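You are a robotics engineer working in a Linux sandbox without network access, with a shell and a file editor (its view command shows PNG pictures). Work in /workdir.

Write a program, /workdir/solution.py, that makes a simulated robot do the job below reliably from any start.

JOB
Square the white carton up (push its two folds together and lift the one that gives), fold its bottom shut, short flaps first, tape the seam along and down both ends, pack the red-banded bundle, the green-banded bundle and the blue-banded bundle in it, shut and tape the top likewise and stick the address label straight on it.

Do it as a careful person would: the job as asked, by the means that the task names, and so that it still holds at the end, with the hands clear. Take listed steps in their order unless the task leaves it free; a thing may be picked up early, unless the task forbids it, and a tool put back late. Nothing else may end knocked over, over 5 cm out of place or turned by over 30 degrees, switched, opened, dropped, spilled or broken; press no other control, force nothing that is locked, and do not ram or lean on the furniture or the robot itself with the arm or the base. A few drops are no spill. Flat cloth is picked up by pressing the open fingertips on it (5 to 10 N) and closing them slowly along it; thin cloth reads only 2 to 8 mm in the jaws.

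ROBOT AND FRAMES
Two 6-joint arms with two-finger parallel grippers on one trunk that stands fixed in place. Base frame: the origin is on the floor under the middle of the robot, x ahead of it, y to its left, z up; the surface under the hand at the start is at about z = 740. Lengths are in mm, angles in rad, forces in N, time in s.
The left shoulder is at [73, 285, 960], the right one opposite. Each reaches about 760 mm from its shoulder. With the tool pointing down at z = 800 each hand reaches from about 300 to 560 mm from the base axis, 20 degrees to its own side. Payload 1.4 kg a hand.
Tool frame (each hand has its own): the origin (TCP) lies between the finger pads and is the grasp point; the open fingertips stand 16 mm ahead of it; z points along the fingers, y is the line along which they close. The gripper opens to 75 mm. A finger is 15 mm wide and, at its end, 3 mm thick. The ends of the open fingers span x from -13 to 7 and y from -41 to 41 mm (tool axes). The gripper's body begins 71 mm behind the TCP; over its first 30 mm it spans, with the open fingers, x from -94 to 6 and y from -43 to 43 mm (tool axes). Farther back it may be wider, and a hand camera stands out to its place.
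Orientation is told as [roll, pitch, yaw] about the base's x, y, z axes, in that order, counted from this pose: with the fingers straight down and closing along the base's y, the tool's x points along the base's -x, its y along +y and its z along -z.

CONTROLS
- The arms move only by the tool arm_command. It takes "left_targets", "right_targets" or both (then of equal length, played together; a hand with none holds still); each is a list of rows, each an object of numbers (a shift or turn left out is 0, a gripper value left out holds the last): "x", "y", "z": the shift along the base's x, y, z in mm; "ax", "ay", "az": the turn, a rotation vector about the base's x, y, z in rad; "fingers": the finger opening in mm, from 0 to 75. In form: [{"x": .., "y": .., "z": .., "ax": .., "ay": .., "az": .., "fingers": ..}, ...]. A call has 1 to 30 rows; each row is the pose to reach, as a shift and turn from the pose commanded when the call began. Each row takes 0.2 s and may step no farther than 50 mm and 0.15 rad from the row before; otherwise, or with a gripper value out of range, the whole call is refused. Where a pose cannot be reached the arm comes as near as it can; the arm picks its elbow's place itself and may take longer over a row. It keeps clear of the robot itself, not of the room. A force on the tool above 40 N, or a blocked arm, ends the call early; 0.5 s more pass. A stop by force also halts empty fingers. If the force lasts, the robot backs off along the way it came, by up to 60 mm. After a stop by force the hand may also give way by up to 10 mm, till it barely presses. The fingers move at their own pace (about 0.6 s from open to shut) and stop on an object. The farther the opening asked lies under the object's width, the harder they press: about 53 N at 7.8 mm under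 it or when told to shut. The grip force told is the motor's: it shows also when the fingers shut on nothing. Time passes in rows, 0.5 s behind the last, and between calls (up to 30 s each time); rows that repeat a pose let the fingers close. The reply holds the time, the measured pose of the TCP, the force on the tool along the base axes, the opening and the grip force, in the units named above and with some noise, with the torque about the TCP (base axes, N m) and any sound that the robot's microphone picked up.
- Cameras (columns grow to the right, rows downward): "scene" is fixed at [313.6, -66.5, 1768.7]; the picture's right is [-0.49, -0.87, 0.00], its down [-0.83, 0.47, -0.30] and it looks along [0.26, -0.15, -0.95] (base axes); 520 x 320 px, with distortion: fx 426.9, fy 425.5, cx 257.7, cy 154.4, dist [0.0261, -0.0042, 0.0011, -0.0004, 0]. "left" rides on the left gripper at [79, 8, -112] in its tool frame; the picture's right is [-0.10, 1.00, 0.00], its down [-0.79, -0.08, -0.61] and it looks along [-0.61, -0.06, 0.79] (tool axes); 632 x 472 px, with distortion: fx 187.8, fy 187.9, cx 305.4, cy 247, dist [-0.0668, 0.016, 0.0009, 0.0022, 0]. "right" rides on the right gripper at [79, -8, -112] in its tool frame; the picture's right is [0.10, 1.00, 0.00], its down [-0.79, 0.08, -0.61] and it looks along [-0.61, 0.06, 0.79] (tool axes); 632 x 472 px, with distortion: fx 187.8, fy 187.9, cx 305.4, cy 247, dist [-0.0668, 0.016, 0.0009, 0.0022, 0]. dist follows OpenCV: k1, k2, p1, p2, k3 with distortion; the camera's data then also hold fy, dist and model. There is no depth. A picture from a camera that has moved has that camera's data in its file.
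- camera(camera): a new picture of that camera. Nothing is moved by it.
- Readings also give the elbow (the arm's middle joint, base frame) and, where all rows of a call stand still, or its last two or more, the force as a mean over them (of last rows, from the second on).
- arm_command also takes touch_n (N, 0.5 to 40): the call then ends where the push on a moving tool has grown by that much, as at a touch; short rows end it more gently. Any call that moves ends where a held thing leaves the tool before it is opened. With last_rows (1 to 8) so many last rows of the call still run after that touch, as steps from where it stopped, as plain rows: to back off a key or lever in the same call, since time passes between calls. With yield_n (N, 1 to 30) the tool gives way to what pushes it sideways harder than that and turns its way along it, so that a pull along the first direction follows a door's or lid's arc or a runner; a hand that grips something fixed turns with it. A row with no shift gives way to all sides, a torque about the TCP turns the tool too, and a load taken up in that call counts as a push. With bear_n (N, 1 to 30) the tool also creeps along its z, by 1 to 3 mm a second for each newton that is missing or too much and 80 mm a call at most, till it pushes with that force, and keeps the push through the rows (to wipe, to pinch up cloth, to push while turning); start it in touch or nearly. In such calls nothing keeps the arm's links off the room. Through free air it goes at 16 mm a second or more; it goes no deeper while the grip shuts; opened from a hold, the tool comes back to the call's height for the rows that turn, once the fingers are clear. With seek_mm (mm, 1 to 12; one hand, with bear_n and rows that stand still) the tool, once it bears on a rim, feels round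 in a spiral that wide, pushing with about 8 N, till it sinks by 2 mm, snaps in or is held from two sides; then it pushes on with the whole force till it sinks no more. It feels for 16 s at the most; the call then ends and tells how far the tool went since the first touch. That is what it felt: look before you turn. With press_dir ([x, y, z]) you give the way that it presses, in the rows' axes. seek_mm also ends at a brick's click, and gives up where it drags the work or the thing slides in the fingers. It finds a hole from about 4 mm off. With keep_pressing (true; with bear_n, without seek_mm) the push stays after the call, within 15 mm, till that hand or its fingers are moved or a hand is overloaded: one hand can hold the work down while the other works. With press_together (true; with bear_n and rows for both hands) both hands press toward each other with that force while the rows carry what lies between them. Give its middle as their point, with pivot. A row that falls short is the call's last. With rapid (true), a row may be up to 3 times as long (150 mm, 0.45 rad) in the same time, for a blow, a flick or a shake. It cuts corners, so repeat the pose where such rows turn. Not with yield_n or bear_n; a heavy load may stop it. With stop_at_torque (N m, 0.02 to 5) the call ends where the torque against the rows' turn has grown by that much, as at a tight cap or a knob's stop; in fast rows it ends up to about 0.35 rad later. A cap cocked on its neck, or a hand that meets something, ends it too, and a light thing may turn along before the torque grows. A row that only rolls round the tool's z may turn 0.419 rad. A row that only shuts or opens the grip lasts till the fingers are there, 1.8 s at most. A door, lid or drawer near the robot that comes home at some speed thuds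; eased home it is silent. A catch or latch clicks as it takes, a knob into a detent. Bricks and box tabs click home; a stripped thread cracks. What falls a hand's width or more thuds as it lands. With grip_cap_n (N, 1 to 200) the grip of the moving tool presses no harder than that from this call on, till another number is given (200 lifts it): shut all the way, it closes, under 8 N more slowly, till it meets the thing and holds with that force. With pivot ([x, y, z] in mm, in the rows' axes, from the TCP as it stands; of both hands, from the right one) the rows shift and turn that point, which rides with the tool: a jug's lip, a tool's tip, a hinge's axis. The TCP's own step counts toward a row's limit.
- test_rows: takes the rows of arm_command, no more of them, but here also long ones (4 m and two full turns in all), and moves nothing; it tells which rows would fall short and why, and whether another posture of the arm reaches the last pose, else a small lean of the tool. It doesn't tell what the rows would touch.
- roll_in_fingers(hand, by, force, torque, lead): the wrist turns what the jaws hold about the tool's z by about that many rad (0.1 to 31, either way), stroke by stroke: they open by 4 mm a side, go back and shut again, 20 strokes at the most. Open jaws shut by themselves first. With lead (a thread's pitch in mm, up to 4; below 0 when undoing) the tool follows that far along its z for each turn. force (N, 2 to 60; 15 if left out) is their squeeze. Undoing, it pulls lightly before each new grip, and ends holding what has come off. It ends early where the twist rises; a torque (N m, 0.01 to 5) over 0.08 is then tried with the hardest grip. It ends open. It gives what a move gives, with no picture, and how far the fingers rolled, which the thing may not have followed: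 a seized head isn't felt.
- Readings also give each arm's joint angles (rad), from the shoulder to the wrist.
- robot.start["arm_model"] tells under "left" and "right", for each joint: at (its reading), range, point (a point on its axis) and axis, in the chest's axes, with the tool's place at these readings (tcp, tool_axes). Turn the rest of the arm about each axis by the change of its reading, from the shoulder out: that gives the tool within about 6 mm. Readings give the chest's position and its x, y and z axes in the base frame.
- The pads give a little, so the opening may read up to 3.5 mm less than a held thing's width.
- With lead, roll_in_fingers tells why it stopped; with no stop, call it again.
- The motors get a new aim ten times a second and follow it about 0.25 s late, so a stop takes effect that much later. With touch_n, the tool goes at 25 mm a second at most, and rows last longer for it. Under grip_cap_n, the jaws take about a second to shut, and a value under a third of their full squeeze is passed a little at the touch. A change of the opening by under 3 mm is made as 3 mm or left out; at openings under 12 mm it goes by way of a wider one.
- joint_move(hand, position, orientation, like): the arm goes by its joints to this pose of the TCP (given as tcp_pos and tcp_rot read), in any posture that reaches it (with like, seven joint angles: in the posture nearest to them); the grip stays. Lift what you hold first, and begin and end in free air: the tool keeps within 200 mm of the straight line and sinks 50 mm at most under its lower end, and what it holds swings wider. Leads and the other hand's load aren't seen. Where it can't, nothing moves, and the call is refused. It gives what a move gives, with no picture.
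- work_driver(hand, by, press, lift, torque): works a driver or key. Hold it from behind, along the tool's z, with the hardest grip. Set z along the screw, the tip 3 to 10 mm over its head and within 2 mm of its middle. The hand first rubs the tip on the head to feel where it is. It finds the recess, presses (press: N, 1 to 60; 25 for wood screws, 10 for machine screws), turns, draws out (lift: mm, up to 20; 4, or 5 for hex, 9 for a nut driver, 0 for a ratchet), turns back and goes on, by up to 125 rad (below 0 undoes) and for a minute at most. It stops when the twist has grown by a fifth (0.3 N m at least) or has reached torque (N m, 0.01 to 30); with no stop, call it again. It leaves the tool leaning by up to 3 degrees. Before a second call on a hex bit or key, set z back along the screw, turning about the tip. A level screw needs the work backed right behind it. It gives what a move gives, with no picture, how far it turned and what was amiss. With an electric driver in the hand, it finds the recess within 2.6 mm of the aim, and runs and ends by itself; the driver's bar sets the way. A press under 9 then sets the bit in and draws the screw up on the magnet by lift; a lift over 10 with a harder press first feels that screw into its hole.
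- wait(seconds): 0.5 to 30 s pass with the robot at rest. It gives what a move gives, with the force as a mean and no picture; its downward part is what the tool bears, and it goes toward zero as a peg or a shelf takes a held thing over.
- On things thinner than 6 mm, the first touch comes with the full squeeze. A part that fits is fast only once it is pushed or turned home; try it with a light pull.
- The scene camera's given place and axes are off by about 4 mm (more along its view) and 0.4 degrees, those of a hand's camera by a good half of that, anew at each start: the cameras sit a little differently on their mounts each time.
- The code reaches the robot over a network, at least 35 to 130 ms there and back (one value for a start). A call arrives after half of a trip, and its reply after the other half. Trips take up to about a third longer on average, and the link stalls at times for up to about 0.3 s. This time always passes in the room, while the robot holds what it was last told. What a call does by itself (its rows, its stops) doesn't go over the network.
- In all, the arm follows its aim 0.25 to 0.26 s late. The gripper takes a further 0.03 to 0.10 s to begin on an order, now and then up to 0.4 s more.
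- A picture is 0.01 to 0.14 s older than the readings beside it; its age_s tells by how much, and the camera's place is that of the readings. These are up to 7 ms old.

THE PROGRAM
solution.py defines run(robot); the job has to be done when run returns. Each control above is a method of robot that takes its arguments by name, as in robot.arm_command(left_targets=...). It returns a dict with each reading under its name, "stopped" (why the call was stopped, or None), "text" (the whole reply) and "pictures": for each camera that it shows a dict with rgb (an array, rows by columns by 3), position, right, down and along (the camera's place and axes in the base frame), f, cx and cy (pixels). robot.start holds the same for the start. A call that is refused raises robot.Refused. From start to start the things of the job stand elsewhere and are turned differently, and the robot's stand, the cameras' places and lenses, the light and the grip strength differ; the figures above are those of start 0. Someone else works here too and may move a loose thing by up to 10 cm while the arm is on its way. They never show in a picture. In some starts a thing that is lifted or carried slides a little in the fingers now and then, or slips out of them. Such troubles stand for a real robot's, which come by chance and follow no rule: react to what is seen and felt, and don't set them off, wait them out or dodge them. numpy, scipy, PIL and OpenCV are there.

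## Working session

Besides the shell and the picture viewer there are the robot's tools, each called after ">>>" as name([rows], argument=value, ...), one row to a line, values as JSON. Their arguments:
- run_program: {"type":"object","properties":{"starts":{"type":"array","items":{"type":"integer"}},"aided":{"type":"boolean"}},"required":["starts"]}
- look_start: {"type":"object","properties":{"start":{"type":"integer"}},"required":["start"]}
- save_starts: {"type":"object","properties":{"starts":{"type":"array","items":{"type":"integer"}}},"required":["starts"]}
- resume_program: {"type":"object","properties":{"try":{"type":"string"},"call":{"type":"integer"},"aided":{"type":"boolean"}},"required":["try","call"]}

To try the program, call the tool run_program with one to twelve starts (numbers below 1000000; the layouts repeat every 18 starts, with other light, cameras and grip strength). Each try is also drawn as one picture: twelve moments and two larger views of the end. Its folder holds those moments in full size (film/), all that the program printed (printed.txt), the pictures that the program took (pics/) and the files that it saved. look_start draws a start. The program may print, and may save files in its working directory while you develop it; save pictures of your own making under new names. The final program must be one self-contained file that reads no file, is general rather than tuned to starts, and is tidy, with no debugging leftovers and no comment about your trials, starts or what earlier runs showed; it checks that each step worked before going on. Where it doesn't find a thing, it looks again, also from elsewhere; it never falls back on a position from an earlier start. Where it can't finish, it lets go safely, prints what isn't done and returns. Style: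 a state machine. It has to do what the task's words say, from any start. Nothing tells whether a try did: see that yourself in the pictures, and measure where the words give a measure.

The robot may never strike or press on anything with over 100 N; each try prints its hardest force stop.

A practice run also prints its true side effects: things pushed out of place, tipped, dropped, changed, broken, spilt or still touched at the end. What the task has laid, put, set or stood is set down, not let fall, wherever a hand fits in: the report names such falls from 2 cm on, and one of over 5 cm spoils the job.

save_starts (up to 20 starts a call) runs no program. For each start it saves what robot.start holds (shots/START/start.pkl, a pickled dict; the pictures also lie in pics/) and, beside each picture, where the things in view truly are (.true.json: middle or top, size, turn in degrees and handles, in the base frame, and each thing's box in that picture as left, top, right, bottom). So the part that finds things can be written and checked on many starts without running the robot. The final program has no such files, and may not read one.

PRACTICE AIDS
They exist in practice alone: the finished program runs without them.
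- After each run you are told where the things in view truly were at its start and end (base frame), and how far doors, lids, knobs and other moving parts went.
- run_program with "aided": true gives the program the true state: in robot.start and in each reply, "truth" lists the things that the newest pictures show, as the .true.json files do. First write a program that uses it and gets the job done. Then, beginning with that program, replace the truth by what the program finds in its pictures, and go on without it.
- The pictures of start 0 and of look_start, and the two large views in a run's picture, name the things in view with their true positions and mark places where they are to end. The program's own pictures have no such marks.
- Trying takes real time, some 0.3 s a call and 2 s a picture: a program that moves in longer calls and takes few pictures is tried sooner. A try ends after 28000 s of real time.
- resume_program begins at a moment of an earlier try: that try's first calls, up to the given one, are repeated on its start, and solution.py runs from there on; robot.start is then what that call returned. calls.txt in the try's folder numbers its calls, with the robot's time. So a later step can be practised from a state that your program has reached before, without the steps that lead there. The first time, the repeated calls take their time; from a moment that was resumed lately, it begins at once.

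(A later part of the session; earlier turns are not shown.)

```bash
cd /workdir && ls && wc -l src/*.py && cat src/e4.py && cat mk.sh go.sh p.sh
```

```text
__pycache__
an
crop.py
dev
dry.py
film.py
go.sh
kin0.py
lg.py
mk.py
mk.sh
old
p.sh
p2.sh
p3.sh
pics
pr.sh
runs
shots
show.py
solution.py
src
start0
v
   334 src/a_core.py
   312 src/b_body.py
   273 src/c_see.py
   147 src/d_carton.py
   134 src/dbg.py
    16 src/e1.py
     7 src/e2.py
    19 src/e3.py
    10 src/e4.py
    19 src/e5.py
    74 src/e_things.py
    97 src/f_job.py
   114 src/g_survey.py
   146 src/h_bundles.py
   118 src/i_open.py
   185 src/j_stand.py
   129 src/k_shut.py
   168 src/l_gun.py
   173 src/l_tape.py
    86 src/m_flip.py
    47 src/n_pack.py
    28 src/w_run.py
  2636 total
PATIENCE = 0
traced('sight_carton', lambda r, job, s, *a, **k: f'{s.call}{s.arm.name[0]} {r and kdiff(r, true_box(s.truth))}')
traced('find_carton', lambda r, job, *a, **k: kdiff(r, true_box(now(job))))
def true_gun(T): return true_pose_of('red tape gun', T) @ Pose([31.4, 6.2, 29])
traced('locate', lambda r, shots, o, *a, **k: f"{shots[0].call} {r[1]:.2f} " + (f"{off(r[0], true_gun(shots[0].truth))} z{r[0].p[2] - GUN_HEIGHT:.0f}" if o is GUN and 'red tape gun' in shots[0].truth else ''))
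def main(job):
    work(job, globals()[FIRST] if STATE else survey)
UNTIL = ('fold_short',)
if DRY:
    def check_tape(job): return turn_over
#!/bin/bash
python3 /workdir/mk.py "$@"
#!/bin/bash
# go.sh eN.py RUN CALL : build and dry-run
cd /workdir; ./mk.sh $1 $2 $3 && timeout 550 python3 dry.py $2 $3 2>&1 | cut -c1-180 | grep -v '^ *$' | tail -${4:-12}
#!/bin/bash
# p.sh RUN [lines] [width]: the tails of what the tries of a run printed
for d in $(ls -d /workdir/runs/$1* | sort -V); do echo "== $(basename $d)"; grep -v '^ *$' $d/printed.txt | sed "s,  *, ,g" | cut -c1-${3:-230} | tail -${2:-6}; done
```

```bash
cd /workdir && cat src/l_tape.py src/m_flip.py src/n_pack.py src/w_run.py
```

```text
# ---------------------------------------------------------------- taping

ROLLER, ROLLER_RADIUS = np.array([108.0, -59, 0]), 12.5
TAPE_TRACK = [(140, -45, 85), (131, 22, 85), (25, 15, 82), (-104, 15, 18), (-133, 20, 10), (-126, -21, -10),
              (-126, -63, 0), (-126, -63, 45), (-160, -63, 40)]     # the roller's x and z, and the handle's rise


def gun_pose(x, z, rise):
    """The gun in the lid's frame, its handle leading to the left."""
    return placed([x, 0, z], about(Y, rise * DEG) @ about(X, math.pi / 2), ROLLER)


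def held_balls(grip, balls):
    return np.column_stack([grip.local(balls[:, :3]), balls[:, 3]])


def taping_scores(job, poses):
    """Scores an array of poses of the standing carton for the gun's getting round it."""
    grip = gun_grip(tilt=-3)
    track = stack([Carton(Pose()).lid @ gun_pose(*mark) @ grip for mark in TAPE_TRACK])
    score = job.rate(job.right, poses[:, None] @ track, opening=22, load=held_balls(grip, GUN_BALLS),
                     ignore=('arm', 'carton')).min(1)
    foot = poses.at(grid((-113, 0, 113), (-78, 0, 78), [0])) * [1, 1, 0] + (TABLE + 30) * Z
    crossing = (poses.p[:, 1] + 235) / 100      # farther to the right, the forearms meet as the left end is taped
    return np.min([score, job.table_room(foot, ('carton',), 45) / 25, crossing], 0)


def work_scores(job, poses):
    """Scores an array of poses of the standing carton for being packed, shut and taped there."""
    carton = Carton(Pose())
    tasks = [(job.left, [long_step(carton, side, angle, roll, 0).pose + 20 * Z * (angle == 0)
                         for side in LONG for angle, roll in ((0, 12), (90, 0))], 75),
             (job.right, [bridge_step(carton, 85, 0).pose, bridge_step(carton, 0, 0).pose,
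                          latch_step(carton, 4, 0).pose], 0)]
    if poses.p[0, 2] < ON_FLAPS - 30:
        tasks.append((job.right, [packing_path(place)[k] @ packing_grip(place) for place in range(3) for k in (0, -1)], 60))
    scores = [job.rate(arm, poses[:, None] @ stack(keys), opening=opening, load=NO_LOAD, ignore=('arm', 'carton')).min(1)
              for arm, keys, opening in tasks]
    return np.min(scores + [taping_scores(job, poses)], 0)


def work_place(job, height):
    """The best pose for the standing carton, with room for its being set down a little off."""
    xs, ys, yaws = range(380, 521, 14), range(-224, -83, 12), range(-104, -71, 4)
    poses = slid(Pose(height * Z), grid(xs, ys, yaws))
    score = np.clip(work_scores(job, poses), -0.5, 1).reshape(len(xs), len(ys), -1)
    return poses[(uniform_filter(score, 3, mode='constant') + 0.3 * score).argmax()]


def swing(job):
    """Swings the shut carton about its left end, where the left hand holds it, if the gun would not get round it."""
    arm, carton, angles = job.right, job.carton, span(24, 2)
    pivot = Pose(carton.pose.at(-95 * X))
    swings = pivot @ Pose(R=about(Z, angles * DEG)) @ pivot.inverse()
    scores = np.minimum(taping_scores(job, swings @ carton.pose), 0.9)
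    best = (uniform_filter(scores, 3) - np.abs(angles) / 200).argmax()
    job.trace('swing', np.round(scores[::2], 1), angles[best])
    if scores[angles == 0] > min(0.5, scores[best] - 0.15):
        return take_gun
    wall = carton.wall('front' if angles[best] > 0 else 'back')
    out = wall.R[:, 2]
    poses = join(*(placed(wall.at([0, up, BOARD + 10]) + 90 * carton.pose.R[:, 0], TURNS, TIP) for up in (0, 28)))
    gaps = hand_room(carton, poses, 0)
    poses = (poses + -gaps[:, None] * out)[gaps > -6]
    ways = join(poses[None] + 20 * out, swings[[best], None] @ poses)
    score = job.rate(arm, ways, opening=0, touching=True, ignore=('carton',)).min(0) - 0.2 * poses.R[:, :, 2] @ out
    pose = poses[score.argmax()]
    job.trace(score.max(), pose.R[:, 2])
    job.travel(arm, pose + 20 * out, 0)
    job.move(arm, pose, speed=60)
    job.move(arm, swings[best] @ pose, push=-2 * out, speed=40)
    job.settle(arm, 4, 2)
    job.trace('swung')
    job.move(arm, swings[best] @ pose + 30 * out)
    job.note_carton(carton.at(swings[best] @ carton.pose))
    find_carton(job)
    return swing


def steadying_step(job, carton, steps):
    """The left fingertips press stiffly on the lid, near the seam and clear of some steps of the right arm."""
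    (left, right), turns = job.arms, TURNS[TURNS[:, 2, 2] < -0.4]
    push = -13 * Z - 3.5 * carton.pose.R[:, 0]
    poses = join(*(placed(carton.lid.at(spot), turns, TIP) for spot in grid((-15, -45, -75), span(50, 25), [BOARD])))
    poses = poses[left.reach(poses + 45 * Z)[1] > 0.03]
    poses = poses[job.rate(left, poses, opening=0, touching=True, ignore=('arm',)) > 0.4]
    q, others = left.reach(poses)[0], right.reach(stack([step.pose for step in steps]))[0]
    strain, sent = left.torques(q, push, TIP) / STIFFNESS, [*others, *(job.command(right, step) for step in steps)]
    room = np.minimum(job.clearance(left, q, 0, ignore=('carton',), other_q=others, touching=True),
                      apart(left.balls(q + strain, 0), right.balls(sent, load=NO_LOAD)) + 4)
    give, aside = norm(left.tool(q + strain).p - poses.p), np.abs(carton.lid.local(poses.at(TIP))[:, 1])
    best = (np.minimum(room, 12) - np.maximum(give / 10, give / 2 - 44) - aside / 12).argmax()
    job.trace('steady', room.max(), room[best], give[best], carton.lid.local(poses[best].at(TIP)), poses[best].R[:, 2] @ carton.pose.R)
    return Step(poses[best], push)


def tape(job):
    """Rolls the gun up the right end, along the seam and down the left end, and tips it to cut the tape."""
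    left, right = job.arms
    carton, felt = job.carton, np.zeros(3)
    along, wall, top = carton.pose.R[:, 0], HALF[0] + BOARD + ROLLER_RADIUS, BOARD + ROLLER_RADIUS

    def step(x, z, rise, sideways=0, down=0):
        """The roller's place and the handle's rise, with the pushes along the carton and down."""
        pose = carton.lid @ (gun_pose(x, z, rise) + felt) @ job.gun_hold
        return Step(pose, sideways * along - down * Z, point=job.gun_hold.local(ROLLER))

    def roll(*marks):
        job.follow({right: [step(*mark) for mark in marks]}, 45)
        job.trace(marks[-1])
        return np.clip(lag(right) @ carton.pose.R, -12, 12)

    def postures(*marks):
        return right.reach(stack([step(*mark).pose for mark in marks]))[0]

    job.travel(right, step(165, -30, 85).pose, pace=0.7)
    check_hold(job)
    roll((140, -45, 85))
    job.settle(right)
    job.move(left, left.aim.pose, push=2 * along - 12 * Z, point=PADDLE)
    felt[0] = roll((wall, -45, 85, -3), (wall, -45, 85, -7), (wall, -45, 85, -7))[0]
    roll((wall, -13, 85, -6.5, -1))
    job.move(left, left.aim.pose, push=-12 * Z, point=PADDLE)
    roll((127, -13, 85), (131, 22, 85, 0, -1), (104, 22, 82))
    felt[2] = roll((104, top, 82), (104, top, 82, 0, 3))[2]
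    felt[2] += roll((104, top, 82, 0, 7))[2] / 2
    roll((65, top, 82, -1, 7), (25, top, 82, -1, 7))

    job.follow({left: [Step(left.aim.pose), Step(left.aim.pose + (70 * Z - 40 * along))]}, 80)
    job.make_way(left, postures((25, top, 82), (-20, top, 60), (-65, top, 38), *TAPE_TRACK[3:]))
    roll((-20, top, 60, -1, 7), (-65, top, 38, -1, 7), (-104, top, 18, -1, 7))
    roll((-106, 18, 18), (-133, 20, 10), (-133, -21, -10))
    job.settle(right)

    steady = steadying_step(job, carton, [step(-wall, -21, -10, 7.5), step(-wall, -63, 0, 7.5)])
    job.travel(left, steady.pose + 25 * Z, 0, margin=10)
    job.settle(left, 1.5)
    job.follow({left: [Step(steady.pose), Step(steady.pose, -4 * Z), Step(steady.pose, -11 * Z)]}, 60)
    felt[0] += roll((-wall, -21, -10, 3))[0]
    job.follow({left: [steady]}, 60)
    roll((-wall, -21, -10, 7.5))
    roll((-wall, -63, 0, 7.5, 1))
    roll((-wall, -63, 0))
    job.follow({left: [Step(steady.pose), Step(steady.pose + 45 * Z)]}, 80)
    job.make_way(left, postures((-wall, -63, 0), (-wall, -63, 25), *TAPE_TRACK[-2:]))
    roll((-wall, -63, 52), (-160, -63, 45), (-190, -30, 35))
    return put_gun_down


def check_tape(job):
    """Sees that the lid stays shut by itself, and that the tape runs over it and down both ends."""
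    job.rest(job.left)
    carton = find_carton(job, guesses=LID_GUESSES)
    if min(carton.angles[side, TOP] for side in LONG) < 80 * DEG:
        raise Failed('the tape does not keep the flaps shut')
    for arm, side in zip(job.arms[::-1], SHORT[::-1]):
        wall, across = carton.wall(side), span(42, 6)
        rows = [wall.at(grid(across, [up], [BOARD + 1])) for up in (15, 28)]
        rows += [carton.lid.at(grid([x * SIDES[side][0]], across, [BOARD + 1])) for x in (60, 90)]
        job.rest(job.other(arm))
        shot = job.look_from(arm, np.vstack(rows), (130, 230), 0.85, side=unit(wall.R[:, 2] + Z))
        colours = shot.colour_at(warmth, np.array(rows))
        brown = colours > middle(colours[:, [0, 1, -2, -1]]) + 0.25
        job.trace(side, brown.sum(1), np.isnan(colours).sum(1))
        if ((brown | np.isnan(colours)).sum(1) < 4).any():
            raise Failed(f'the tape does not run down the {side} end')
    return return_gun if carton.taped else turn_over


def take_label(job):
    return None


# ---------------------------------------------------------------- turning the carton over

SPREAD = 40.0


def rolling_path(carton, goal, angle):
    """The carton's poses as it is lifted, rolled about its length by an angle, and set down at a goal."""
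    corners, end = carton_corners(carton.at(Pose())), goal @ Pose(R=about(X, -angle))
    parts = np.r_[0, np.linspace(0, 1, round(abs(angle) / (15 * DEG)) + 1), 1]
    poses = stack([carton.pose.toward(end, part) @ Pose(R=about(X, part * angle)) for part in parts])
    lift = np.r_[0, np.full(len(parts) - 2, 20), 0]
    return poses + (TABLE + lift - poses.at(corners)[..., 2].min(-1))[:, None] * Z


def plan_roll(job, carton, goal, angle):
    """The score of a roll, the carton's path, and the poses of both tools along it.

    The spread left fingertips bear on the left wall and turn it; the right ones serve as a pivot.
    """
    path, own, ease = rolling_path(carton, goal, angle), carton.at(Pose()), dict(ignore=('arm', 'carton'))
    height, leans, options = own.balls()[:, 2].mean(), span(30, 7.5) * DEG, []
    for roll in np.arange(0, 360, 15) * DEG:
        turns = about(Z, roll) @ READ_UPRIGHT @ about(Y, leans)
        grips = own.wall('left') @ placed([0, height, BOARD] + 9 * np.abs(np.sin(leans))[:, None] * Z, turns, TIP - 3 * X)
        scores = job.rate(job.left, path[:, None] @ grips, opening=SPREAD, **ease) - np.abs(leans) / 3
        if scores.max(1).min() > 0:
            chosen, score = job.sequence(scores, grips.R, 2.0)
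            options.append((score, path @ grips[chosen]))
    if not options:
        return -9, path, None
    score, left = max(options, key=lambda option: option[0])
    along = path.R[len(path.p) // 2, :, 0]
    turns = TURNS[TURNS[:, :, 2] @ along < -0.75]
    right = placed((path @ own.wall('right')).at([0, height, BOARD + 2])[:, None], turns, TIP)
    scores = np.minimum(job.rate(job.right, right, opening=0, **ease),
                        hand_room(own, Pose(10 * X) @ path.inverse()[:, None] @ right, 0) / 8).min(0)
    best = (scores - 2 * np.maximum(0.87 + turns[:, :, 2] @ along, 0)).argmax()
    room = min((thing.distance(path.at(own.balls()[:, :3])).min() for name, thing in job.things.items()
                if not name.startswith('carton')))
    return min(score, scores[best], room / 25), path, {job.left: left, job.right: right[:, best]}


def roll_carton(job, goal, angles):
    """Takes the carton between both hands, rolls it over about its length and sets it down near a goal."""
    plans = [plan_roll(job, job.carton, goal, angle) for angle in angles]
    for change in grid((-20, 20), (0, 30), (0, 6)):
        if max(plan[0] for plan in plans) < 0.45:
            plans += [plan_roll(job, job.carton, slid(goal, change), angle) for angle in angles]
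    score, path, tools = max(plans, key=lambda plan: plan[0])
    job.trace('roll', [round(plan[0], 2) for plan in plans])
    if score < 0.05:
        raise Failed('the hands cannot turn the carton over here')
    inward = {arm: arm.side * path.R[:, :, 0] for arm in tools}
    fingers = {job.left: SPREAD, job.right: 0}
    for arm in (job.right, job.left):
        job.travel(arm, tools[arm][0] + -25 * inward[arm][0], fingers[arm])
        job.settle(arm, 2)

    def hold(stages, force, gap=0, down=0):
        job.follow({arm: [Step(tools[arm][k] + -gap * inward[arm][k], force * inward[arm][k] - down * Z)
                          for k in stages] for arm in tools}, 70 if len(stages) > 1 else 40)
        job.trace(stages[-1], force)

    hold([0], 0, 2)
    hold([0], 3)
    for arm in tools:
        tools[arm] += np.clip(lag(arm) @ inward[arm][0], -10, 10) * inward[arm]
    hold([0], 6.5)
    apart, last = norm(job.left.true_pose().at(TIP) - job.right.true_pose().at(TIP)), len(path.p) - 1
    for stage in range(1, last, 2):
        hold([stage, min(stage + 1, last - 1)], 6.5)
        if norm(job.left.true_pose().at(TIP) - job.right.true_pose().at(TIP)) < apart - 25:
            raise Failed('the carton has slipped from between the hands')
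    hold([last], 6.5, down=1)
    hold([last], 0)
    hold([last], 0, 35)
    job.note_carton(job.carton.at(path[last]).righted())


def turn_over(job):
    """Stands the carton on its taped bottom."""
    job.rest(job.left)
    roll_carton(job, work_place(job, ON_BOTTOM) @ Pose(R=about(X, math.pi)), (math.pi, -math.pi))
    return line_up


# ---------------------------------------------------------------- packing

FLOOR = Pose((2 * BOARD - HALF[2]) * Z, about(Z, math.pi))      # in the carton's frame, x to its left


def packing_path(place):
    """A bundle's poses on its way into the carton: to the left end, to the right end, or on top of those two."""
    stages = [(30, 186, 16), (32, 150, 11), (40, 100, 7)]
    stages += [[(50, 45, 6), (54, 3, 6)], [(50, 50, 6), (50, 3, 6)], [(34, 65, 6), (30, 37, 6)]][place]
    return stack([FLOOR @ Pose([(1, -1, 1)[place] * x, -10, z], about(X, -roll * DEG)) for x, z, roll in stages])


def packing_grip(place):
    return PACK_GRIPS[int(place != 1)]


def pack(job):
    """Lays the next bundle in the carton."""
    arm, place = job.right, len(job.packed)
    colour, bundles, hold = list(BANDS)[place], packing_path(place), packing_grip(place)
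    scores = grip_scores(job, arm, colour, job.bundles[colour], PACK_GRIPS)
    job.trace(colour, scores)
    if scores.max() < 0.1:
        if not any(to_shelf(job, colour, least) or into_reach(job, colour, least) for least in (0.1, -1)):
            raise Failed(f'the {colour}-banded bundle cannot be reached')
        return pack
    pick_bundle(job, arm, colour, *[PACK_GRIPS[scores.argmax()]] * 2)
    job.travel(arm, job.carton.pose @ bundles[0] @ hold + 6 * Z, margin=10)
    path = glance(job, arm).pose @ bundles @ hold
    job.move(arm, path[0])
    job.settle(arm, 2)
    for stage in range(1, len(path.p)):
        job.move(arm, path[stage], speed=60)
        job.trace(stage)
        if lag(arm)[2] > 12:
            job.follow({arm: [Step(pose) for pose in path[stage - 1::-1]]}, 80)
            raise Failed(f'the {colour}-banded bundle does not go in')
    job.grip(arm, 70)
    job.packed.append(colour)
    job.follow({arm: [Step(pose) for pose in path[-2::-1]]}, 80)
    shot = job.shot(arm)
    carton = sight_carton(job, shot, 30, rise=4) or job.carton
    found = locate_bundle([shot], colour, carton.pose @ bundles[-1], 25, rise=10)
    job.trace('in', found and carton.pose.local(found.p))
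    return pack if place < 2 else line_up


# ---------------------------------------------------------------- the state machine

PATIENCE = 3


def run(robot):
    work(Job(robot), survey)


def work(job, state):
    failures, visits = Counter(), Counter()
    while state:
        visits[state] += 1
        try:
            if visits[state] > 14:
                raise Failed('it does not get on')
            state = enter(job, state)
        except (Failed, job.robot.Refused) as reason:
            failures[state] += 1
            print(f'{state.__name__}: {reason}')
            if failures[state] > PATIENCE:
                return


def enter(job, state):
    return state(job)
```

>>> resume_program(try="097_start6", call=402, aided=true)

```text
start 6: the program ran to its end; ended at 784 s after 10 calls; force stops 0; side effects: bundle red is still touched; bundle green is still touched; bundle blue is still touched; picture: runs/098_start6/film.png
truly, at the start (base frame, mm): red-banded bundle middle [506.0, -210.0, 757.0], turned -76.0 degrees; white carton inside top [280.0, -216.0, 818.0], turned -135.0 degrees; green-banded bundle middle [407.0, -18.0, 757.0], turned 102.0 degrees; blue-banded bundle middle [508.0, 81.0, 757.0], turned -119.0 degrees; address label middle [590.0, -110.0, 815.0], turned -135.0 degrees; white carton front top flap middle [374.0, -310.0, 742.0], turned to 0.0 degrees (shut 90.0, open 0.0); white carton back top flap middle [268.0, -416.0, 751.0], turned to 0.0 degrees (shut 90.0, open 0.0); white carton left top flap middle [396.0, -283.0, 748.0], turned to 0.0 degrees (shut 90.0, open 0.0); white carton back wall middle [205.0, -354.0, 751.0], turned to 178.0 degrees (shut 90.0, open 0.0); white carton left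 wall middle [336.0, -223.0, 748.0], turned to 2.0 degrees (shut 90.0, open 0.0); carton leaflet middle [505.0, -547.0, 873.0], turned -135.0 degrees; white carton left bottom flap middle [276.0, -163.0, 748.0], turned to 0.0 degrees (shut 90.0, open 0.0); white carton front bottom flap middle [248.0, -185.0, 742.0], turned to 0.0 degrees (shut 90.0, open 0.0); white carton back bottom flap middle [142.0, -291.0, 751.0], turned to 0.0 degrees (shut 90.0, open 0.0); red tape gun middle [30.0, -548.0, 769.0], turned -35.0 degrees; label feeder middle [609.0, -128.0, 777.0], turned -135.0 degrees
truly, at the end (base frame, mm): white carton middle [514.0, -188.0, 866.0], turned 96.0 degrees; red-banded bundle middle [77.0, -105.0, 873.0], turned -15.0 degrees; white carton inside top [438.0, -196.0, 911.0], turned 96.0 degrees; green-banded bundle middle [77.0, -10.0, 873.0], turned 165.0 degrees; blue-banded bundle middle [80.0, 84.0, 873.0], turned -15.0 degrees; address label middle [590.0, -110.0, 815.0], turned -135.0 degrees; white carton right bottom flap middle [432.0, -125.0, 913.0], turned to 89.9 degrees (shut 90.0, open 0.0); white carton front bottom flap middle [476.0, -192.0, 917.0], turned to 89.9 degrees (shut 90.0, open 0.0); white carton back bottom flap middle [400.0, -206.0, 917.0], turned to 90.2 degrees (shut 90.0, open 0.0); white carton right wall middle [426.0, -88.0, 866.0], turned to 92.4 degrees (shut 90.0, open 0.0); white carton left bottom flap middle [444.0, -272.0, 913.0], turned to 89.9 degrees (shut 90.0, open 0.0); white carton back wall middle [362.0, -210.0, 866.0], turned to 87.6 degrees (shut 90.0, open 0.0); white carton left wall middle [449.0, -310.0, 866.0], turned to 92.4 degrees (shut 90.0, open 0.0); white carton right top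 flap middle [427.0, -88.0, 782.0], turned to 0.0 degrees (shut 90.0, open 0.0); white carton back top flap middle [363.0, -210.0, 778.0], turned to 1.4 degrees (shut 90.0, open 0.0); label feeder middle [609.0, -128.0, 777.0], turned -135.0 degrees
truly, parts that move: white carton front top flap turns from 90 (shut) to 0 (open) degrees: 0 at the start, 0 to 0 on the way, 0 at the end; white carton back top flap turns from 90 (shut) to 0 (open) degrees: 0 at the start, 0 to 3.4 on the way, 1.4 at the end; white carton left top flap turns from 90 (shut) to 0 (open) degrees: 0 at the start, 0 to 0 on the way, 0 at the end; white carton back wall turns from 90 (shut) to 0 (open) degrees: 178 at the start, 87.6 to 178 on the way, 87.6 at the end; white carton left wall turns from 90 (shut) to 0 (open) degrees: 2 at the start, 2 to 92.4 on the way, 92.4 at the end; white carton left bottom flap turns from 90 (shut) to 0 (open) degrees: 0 at the start, 0 to 89.9 on the way, 89.9 at the end; white carton front bottom flap turns from 90 (shut) to 0 (open) degrees: 0 at the start, 0 to 90 on the way, 89.9 at the end; white carton back bottom flap turns from 90 (shut) to 0 (open) degrees: 0 at the start, 0 to 90.2 on the way, 90.2 at the end
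```

```bash
cd /workdir && ./p.sh 098 20
```

```text
== 098_start6
[402] -> check_tape t=750 real=228
 sight_carton 404r (-3 -1 2 y0.4 s1 0 0 -43 0)
 sight_carton 406r None
 sight_carton 409r None
 sight_carton 412r (2 -1 2 y0.1 s2 0 0 -43 0)
 find_carton (1 0 2 y0.1 s-0 0 0 -43 0)
 at: check_tape:raise Failed('the tape does not keep the flaps shu
check_tape: the tape does not keep the flaps shut
end 412
```

```bash
cd /workdir && cat src/d_carton.py && sed -n 1,80p src/j_stand.py && cat an/h5.py && python3 an/h5.py 098 404 406 409 412
```

```text
# ---------------------------------------------------------------- the carton

HALF = np.array([110.0, 75.0, 50.5])    # inner half sizes; x along the seam, z toward the top flaps
BOARD, FLAP = 3.0, 77.0
SIDES = {'left': -X, 'right': X, 'front': -Y, 'back': Y}
SHORT, LONG = ('left', 'right'), ('front', 'back')
TOP, BOTTOM = 1, -1
ON_FLAPS, ON_BOTTOM = TABLE + HALF[2] + FLAP, TABLE + HALF[2] + BOARD    # the height of its middle as it stands


def half_width(side):
    return HALF[1] if side in SHORT else HALF[0]


def cut_edges(width):
    """The three cut edges of both faces of a flap, and the far side of the brown strip on its free edge."""
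    rows = []
    for z, face in ((BOARD, Z), (0, -Z)):
        rows += edge((-width, FLAP, z), (width, FLAP, z), Y, face, spacing=7)
        rows += edge((-width, FLAP, z), (width, FLAP, z), -face, Y, face, spacing=10)
        for s in (1, -1):
            rows += edge((s * width, 0, z), (s * width, FLAP, z), s * X, face, spacing=7)
    return Outline(whiteness, rows)


CUT_EDGES = {side: cut_edges(half_width(side) - 2.4) for side in SIDES}
CREASES = {(side, s): Outline(whiteness, edge((-half_width(side), s, BOARD), (half_width(side), s, BOARD), s * Y,
                                              spacing=7)) for side in SIDES for s in (1, -1)}
CORNERS = {(side, s): Outline(whiteness, edge((s * (half_width(side) + 1), -48, BOARD),
                                              (s * (half_width(side) + 1), 48, BOARD), s * X, spacing=7))
           for side in SIDES for s in (1, -1)}


class Carton:
    """The opened carton: its pose, how far it is out of square, and how far each flap is folded in."""

    def __init__(self, pose, skew=0.0, angles=None):
        self.pose, self.skew = pose, skew
        self.angles = {(side, end): 0.0 for side in SIDES for end in (TOP, BOTTOM)} | (angles or {})

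    @property
    def taped(self):
        return self.angles['front', BOTTOM] > 1

    @property
    def lid(self):
        """The frame in the middle of the opening at its top, under the long flaps when they are shut."""
        return self.pose @ Pose(HALF[2] * Z)

    def at(self, pose):
        return Carton(pose, self.skew, self.angles)

    def folded(self, angles):
        return Carton(self.pose, self.skew, self.angles | angles)

    def righted(self):
        """The standing carton with its sides and ends renamed, so that its top is up and its left is to the left."""
        carton = self
        for axis, wrong in ((X, self.pose.R[2, 2] < 0), (Z, self.pose.R[1, 0] > 0)):
            if wrong:
                R = about(axis, math.pi)
                names = {side: max(SIDES, key=lambda other: SIDES[other] @ R @ SIDES[side]) for side in SIDES}
                angles = {(names[side], end * round(R[2, 2])): angle for (side, end), angle in carton.angles.items()}
                carton = Carton(carton.pose @ Pose(R=R), carton.skew * R[2, 2], angles)
        return carton

    def wall(self, side, end=TOP):
        """The frame in the middle of a wall's inner face: y toward one end, z outward."""
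        n, leaning = SIDES[side], about(Z, self.skew) @ SIDES[side]
        middle, out = (n * HALF[0], leaning) if side in SHORT else (leaning * HALF[1], n)
        return self.pose @ Pose(middle, axes(out, y=end * Z))

    def flap(self, side, end, angle=None):
        """The frame in the middle of a flap's crease: y toward its free edge, z out of its outer face."""
        angle = self.angles[side, end] if angle is None else angle
        return self.wall(side, end) @ Pose([0, 46.5 if side in SHORT else 50.5, 0], about(X, -angle))

    def blocks(self):
        parts = {}
        for side in SIDES:
            width = half_width(side)
            parts[f'carton {side} wall'] = block(self.wall(side), (-width, -50.5, 0), (width, 50.5, BOARD))
            for end in (TOP, BOTTOM):
                parts[f'carton {side} flap {end}'] = block(self.flap(side, end), (3 - width, 0, 0),
                                                           (width - 3, FLAP, BOARD))
        return parts

    def balls(self):
        spots = [part.pose.at(grid(span(part.half[0] - 4, 40), span(part.half[1] - 4, 40), [0]))
                 for part in self.blocks().values()]
        return np.insert(np.vstack(spots), 3, 5, 1)

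    def outline(self, without=()):
        """The edges at which the white board may stand out from what lies behind it."""
        walls, parts = {side: self.wall(side) for side in SIDES}, []
        for side, wall in walls.items():
            for s in (1, -1):
                neighbour = max(walls.values(), key=lambda other: s * other.R[:, 2] @ wall.R[:, 0])
                parts.append(CORNERS[side, s].at(wall).beside(neighbour.R[:, 2]))
            for end in (end for end in (TOP, BOTTOM) if (side, end) not in without):
                flap = self.flap(side, end)
                parts += [CUT_EDGES[side].at(flap), CREASES[side, -1].at(flap).beside(wall.R[:, 2]),
                          CREASES[side, 1].at(self.flap(side, end, 0)).beside(flap.R[:, 2])]
        return Outline(whiteness, np.vstack([part.rows for part in parts]))


def flap_angle(shot, carton, side, angles):
    """The one of some angles at which the edges of a top flap show best; the nearer to its last, the better."""
    walls, edges = [part for name, part in carton.blocks().items() if f'{side} flap {TOP}' not in name], CUT_EDGES[side]
    flaps = carton.flap(side, TOP, angles)
    inner, outer = (shot.colour_at(whiteness, flaps.at(edges.points + gap * edges.out), walls) for gap in (-2.5, 2.5))
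    shown = edges.faces(flaps.inverse().at(shot.camera().p))
    scores = np.nansum(np.clip(inner - outer, -0.4, 0.7) * shown, -1)
    return angles[(scores - 3 * np.abs(angles - carton.angles[side, TOP])).argmax()]


def fit_carton(shots, carton, loose, rise=0.01, blocks=()):
    def model(x):
        angles = {(side, TOP): carton.angles[side, TOP] + change * DEG for side, change in zip(SIDES, x[5:])}
        return Carton(slid(carton.pose, x[:3]) + x[3] * Z, carton.skew + x[4] * DEG, carton.angles | angles)

    spread = [8, 8, 3, rise, 0.01 if carton.taped else 1.5]
    spread += [4 if side in loose else 0.7 if carton.angles[side, TOP] < 85 * DEG else 0.01 for side in SIDES]
    x, doubt, part = fit(shots, lambda x: model(x).outline(), spread, (*carton.blocks().values(), *blocks), (5, 3, 2, 2))
    return model(x), part * (doubt[:3].max() < 1.5 + rise / 3)


def locate_carton(shot, carton, reach, loose, rise=0.01, blocks=()):
    """Seeks the carton near where it was; loose gives the range of angles of those top flaps that have moved.

    Gives the carton and how much of it was found, 0 if too little.
    """
    found = []
    for skew in carton.skew + span(0 if max(carton.angles.values()) > 0.5 or reach < 35 else 12, 4) * DEG:
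        firm = Carton(Pose(), skew, carton.angles).outline([(side, TOP) for side in loose])
        points, eye = carton.pose.at(firm.points), shot.camera().p
        firm = firm[~np.any([part.hides(eye, points) for part in (*carton.blocks().values(), *blocks)], 0)]
        pose = search([shot], firm, carton.pose, reach, reach / 4, min(reach / 3, 10), 12 / reach ** 2)
        guess = Carton(pose, skew, carton.angles)
        found.append(fit_carton([shot], guess, loose, rise, blocks))
        for side, ends in loose.items():
            guess = guess.folded({(side, TOP): flap_angle(shot, guess, side, np.arange(*ends, 1.5) * DEG)})
            if abs(guess.angles[side, TOP] - carton.angles[side, TOP]) > 3 * DEG:
                found.append(fit_carton([shot], guess, loose, rise, blocks))
    return max(found, key=lambda one: one[1])


# ---------------------------------------------------------------- standing the carton up

def carton_corners(carton):
    return np.vstack([carton.flap(side, end).at(grid((-half_width(side), half_width(side)), (0, FLAP), [0]))
                      for side, end in carton.angles])


def sight_carton(job, shot, reach, loose=(), rise=0.01, guesses=({},)):
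    """The carton as it shows in a picture, or None. Guesses hold angles of its flaps, the likeliest first."""
    others = [thing for name, thing in job.things.items() if not name.startswith(('carton', 'wall'))]
    fits = [locate_carton(shot, job.carton.folded(angles), reach, dict(loose), rise, others) for angles in guesses]
    found, part = max(fits, key=lambda one: one[1] + 0.08 * (one is fits[0]))
    if part < 0.38:
        return None
    job.note_carton(found.at(found.pose + (job.carton.pose.p - found.pose.p) * Z))
    return found


def find_carton(job, loose=(), guesses=({},)):
    """Looks for the carton from one place above it after another, till two pictures agree."""
    seen, reach = {}, 45
    for number in range(6):
        corners = carton_corners(job.carton)
        corners = corners[corners[:, 2] > corners[:, 2].max() - 85]
        shot = job.look_from(job.right, corners, (210, 340), 0.65, number > 0)
        found = sight_carton(job, shot, reach, loose, guesses=guesses)
        for earlier, other in seen.items() if found else ():
            if norm(carton_corners(found) - carton_corners(other)).max() < 14:
                both = (fit_carton([earlier, shot], one, loose) for one in (found, other))
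                job.note_carton(max(both, key=lambda one: one[1])[0])
                return job.carton
        seen, reach = (seen | {shot: found}, 45) if found else (seen, 130)
    raise Failed('the carton is not to be seen')


def glance(job, arm):
    """The carton as an arm sees it from where it stands, so that the arm's errors there drop out."""
    return sight_carton(job, job.shot(arm), 30, rise=4) or job.carton


def hover(job, arm, pose, fingers, eye=None):
    """Brings a hand to a pose that is given by a function of the carton, and gives the carton as seen then."""
    job.travel(arm, pose(job.carton), fingers)
    carton = glance(job, eye or arm)
    job.move(arm, pose(carton))
    job.settle(arm, 1.5)
    return carton


def hand_room(carton, poses, opening, ignore=()):
    """How far the hand keeps from the carton at each of the tool poses."""
    balls = hand_balls(opening)
    centres = poses.at(balls[:, :3])
    return np.min([(part.distance(centres) - balls[:, 3]).min(-1) for name, part in carton.blocks().items()
                   if not name.startswith(ignore)], 0)


def pinches(carton, end):
    """Tool poses, in the carton's frame, that take one of the flaps at one of its ends by the free edge."""
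    turns = np.concatenate([about(Z, span(72, 8) * DEG) @ axes(-Y, y=s * Z) for s in (1, -1)])
    return join(*(carton.at(Pose()).flap(side, end) @ placed([x, FLAP - 10, BOARD / 2], turns, [-3, 0, 4])
                  for side in SIDES for x in span(half_width(side) - 21, 18)))


def plan_carry(job, carton, end, goals, worth):
    """The score, the arm, the pinch at one end and the goal that serve best to carry the carton."""
    grips, options = pinches(carton, end), []
    room = np.minimum(hand_room(carton.at(Pose()), grips, 24) / 10, 1 - 0.2 * (np.abs(grips.p[:, 0]) > 95))
    grips, room = grips[room > 0.25], room[room > 0.25]
    for arm in job.arms:
        ease = dict(opening=24, touching=True, ignore=('arm', 'carton'))
        first = np.min([room] + [job.rate(arm, carton.pose @ grips @ Pose(-back * Z), **ease) for back in (0, 40)], 0)
        among = np.argsort(-first)[:120]
        ends = goals[:, None] @ grips[among]
        last = np.minimum(np.minimum(arm.reach(ends)[1], arm.reach(ends + 40 * Z)[1]) / 0.25, 1)
        score = np.minimum(last, first[among])
        score = np.where(score > 0.25, score + 0.2 * (last + first[among]) + worth[:, None], -9)
        i, j = np.unravel_index(np.argsort(-score, axis=None)[:80], score.shape)
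# h5.py RUN [calls...]: raw pictures, flipped
exec(open('/workdir/an/lib.py').read())
exec(load())
job,shots=stored(sys.argv[1],[int(a) for a in sys.argv[2:]] or None)
print([s.call for s in shots])
sheet([draw(s,gamma=1.0) for s in shots],2 if len(shots)==4 else min(3,len(shots)),1.0 if len(shots) in (1,2,4) else 0.75)
[404, 406, 409, 412]
```

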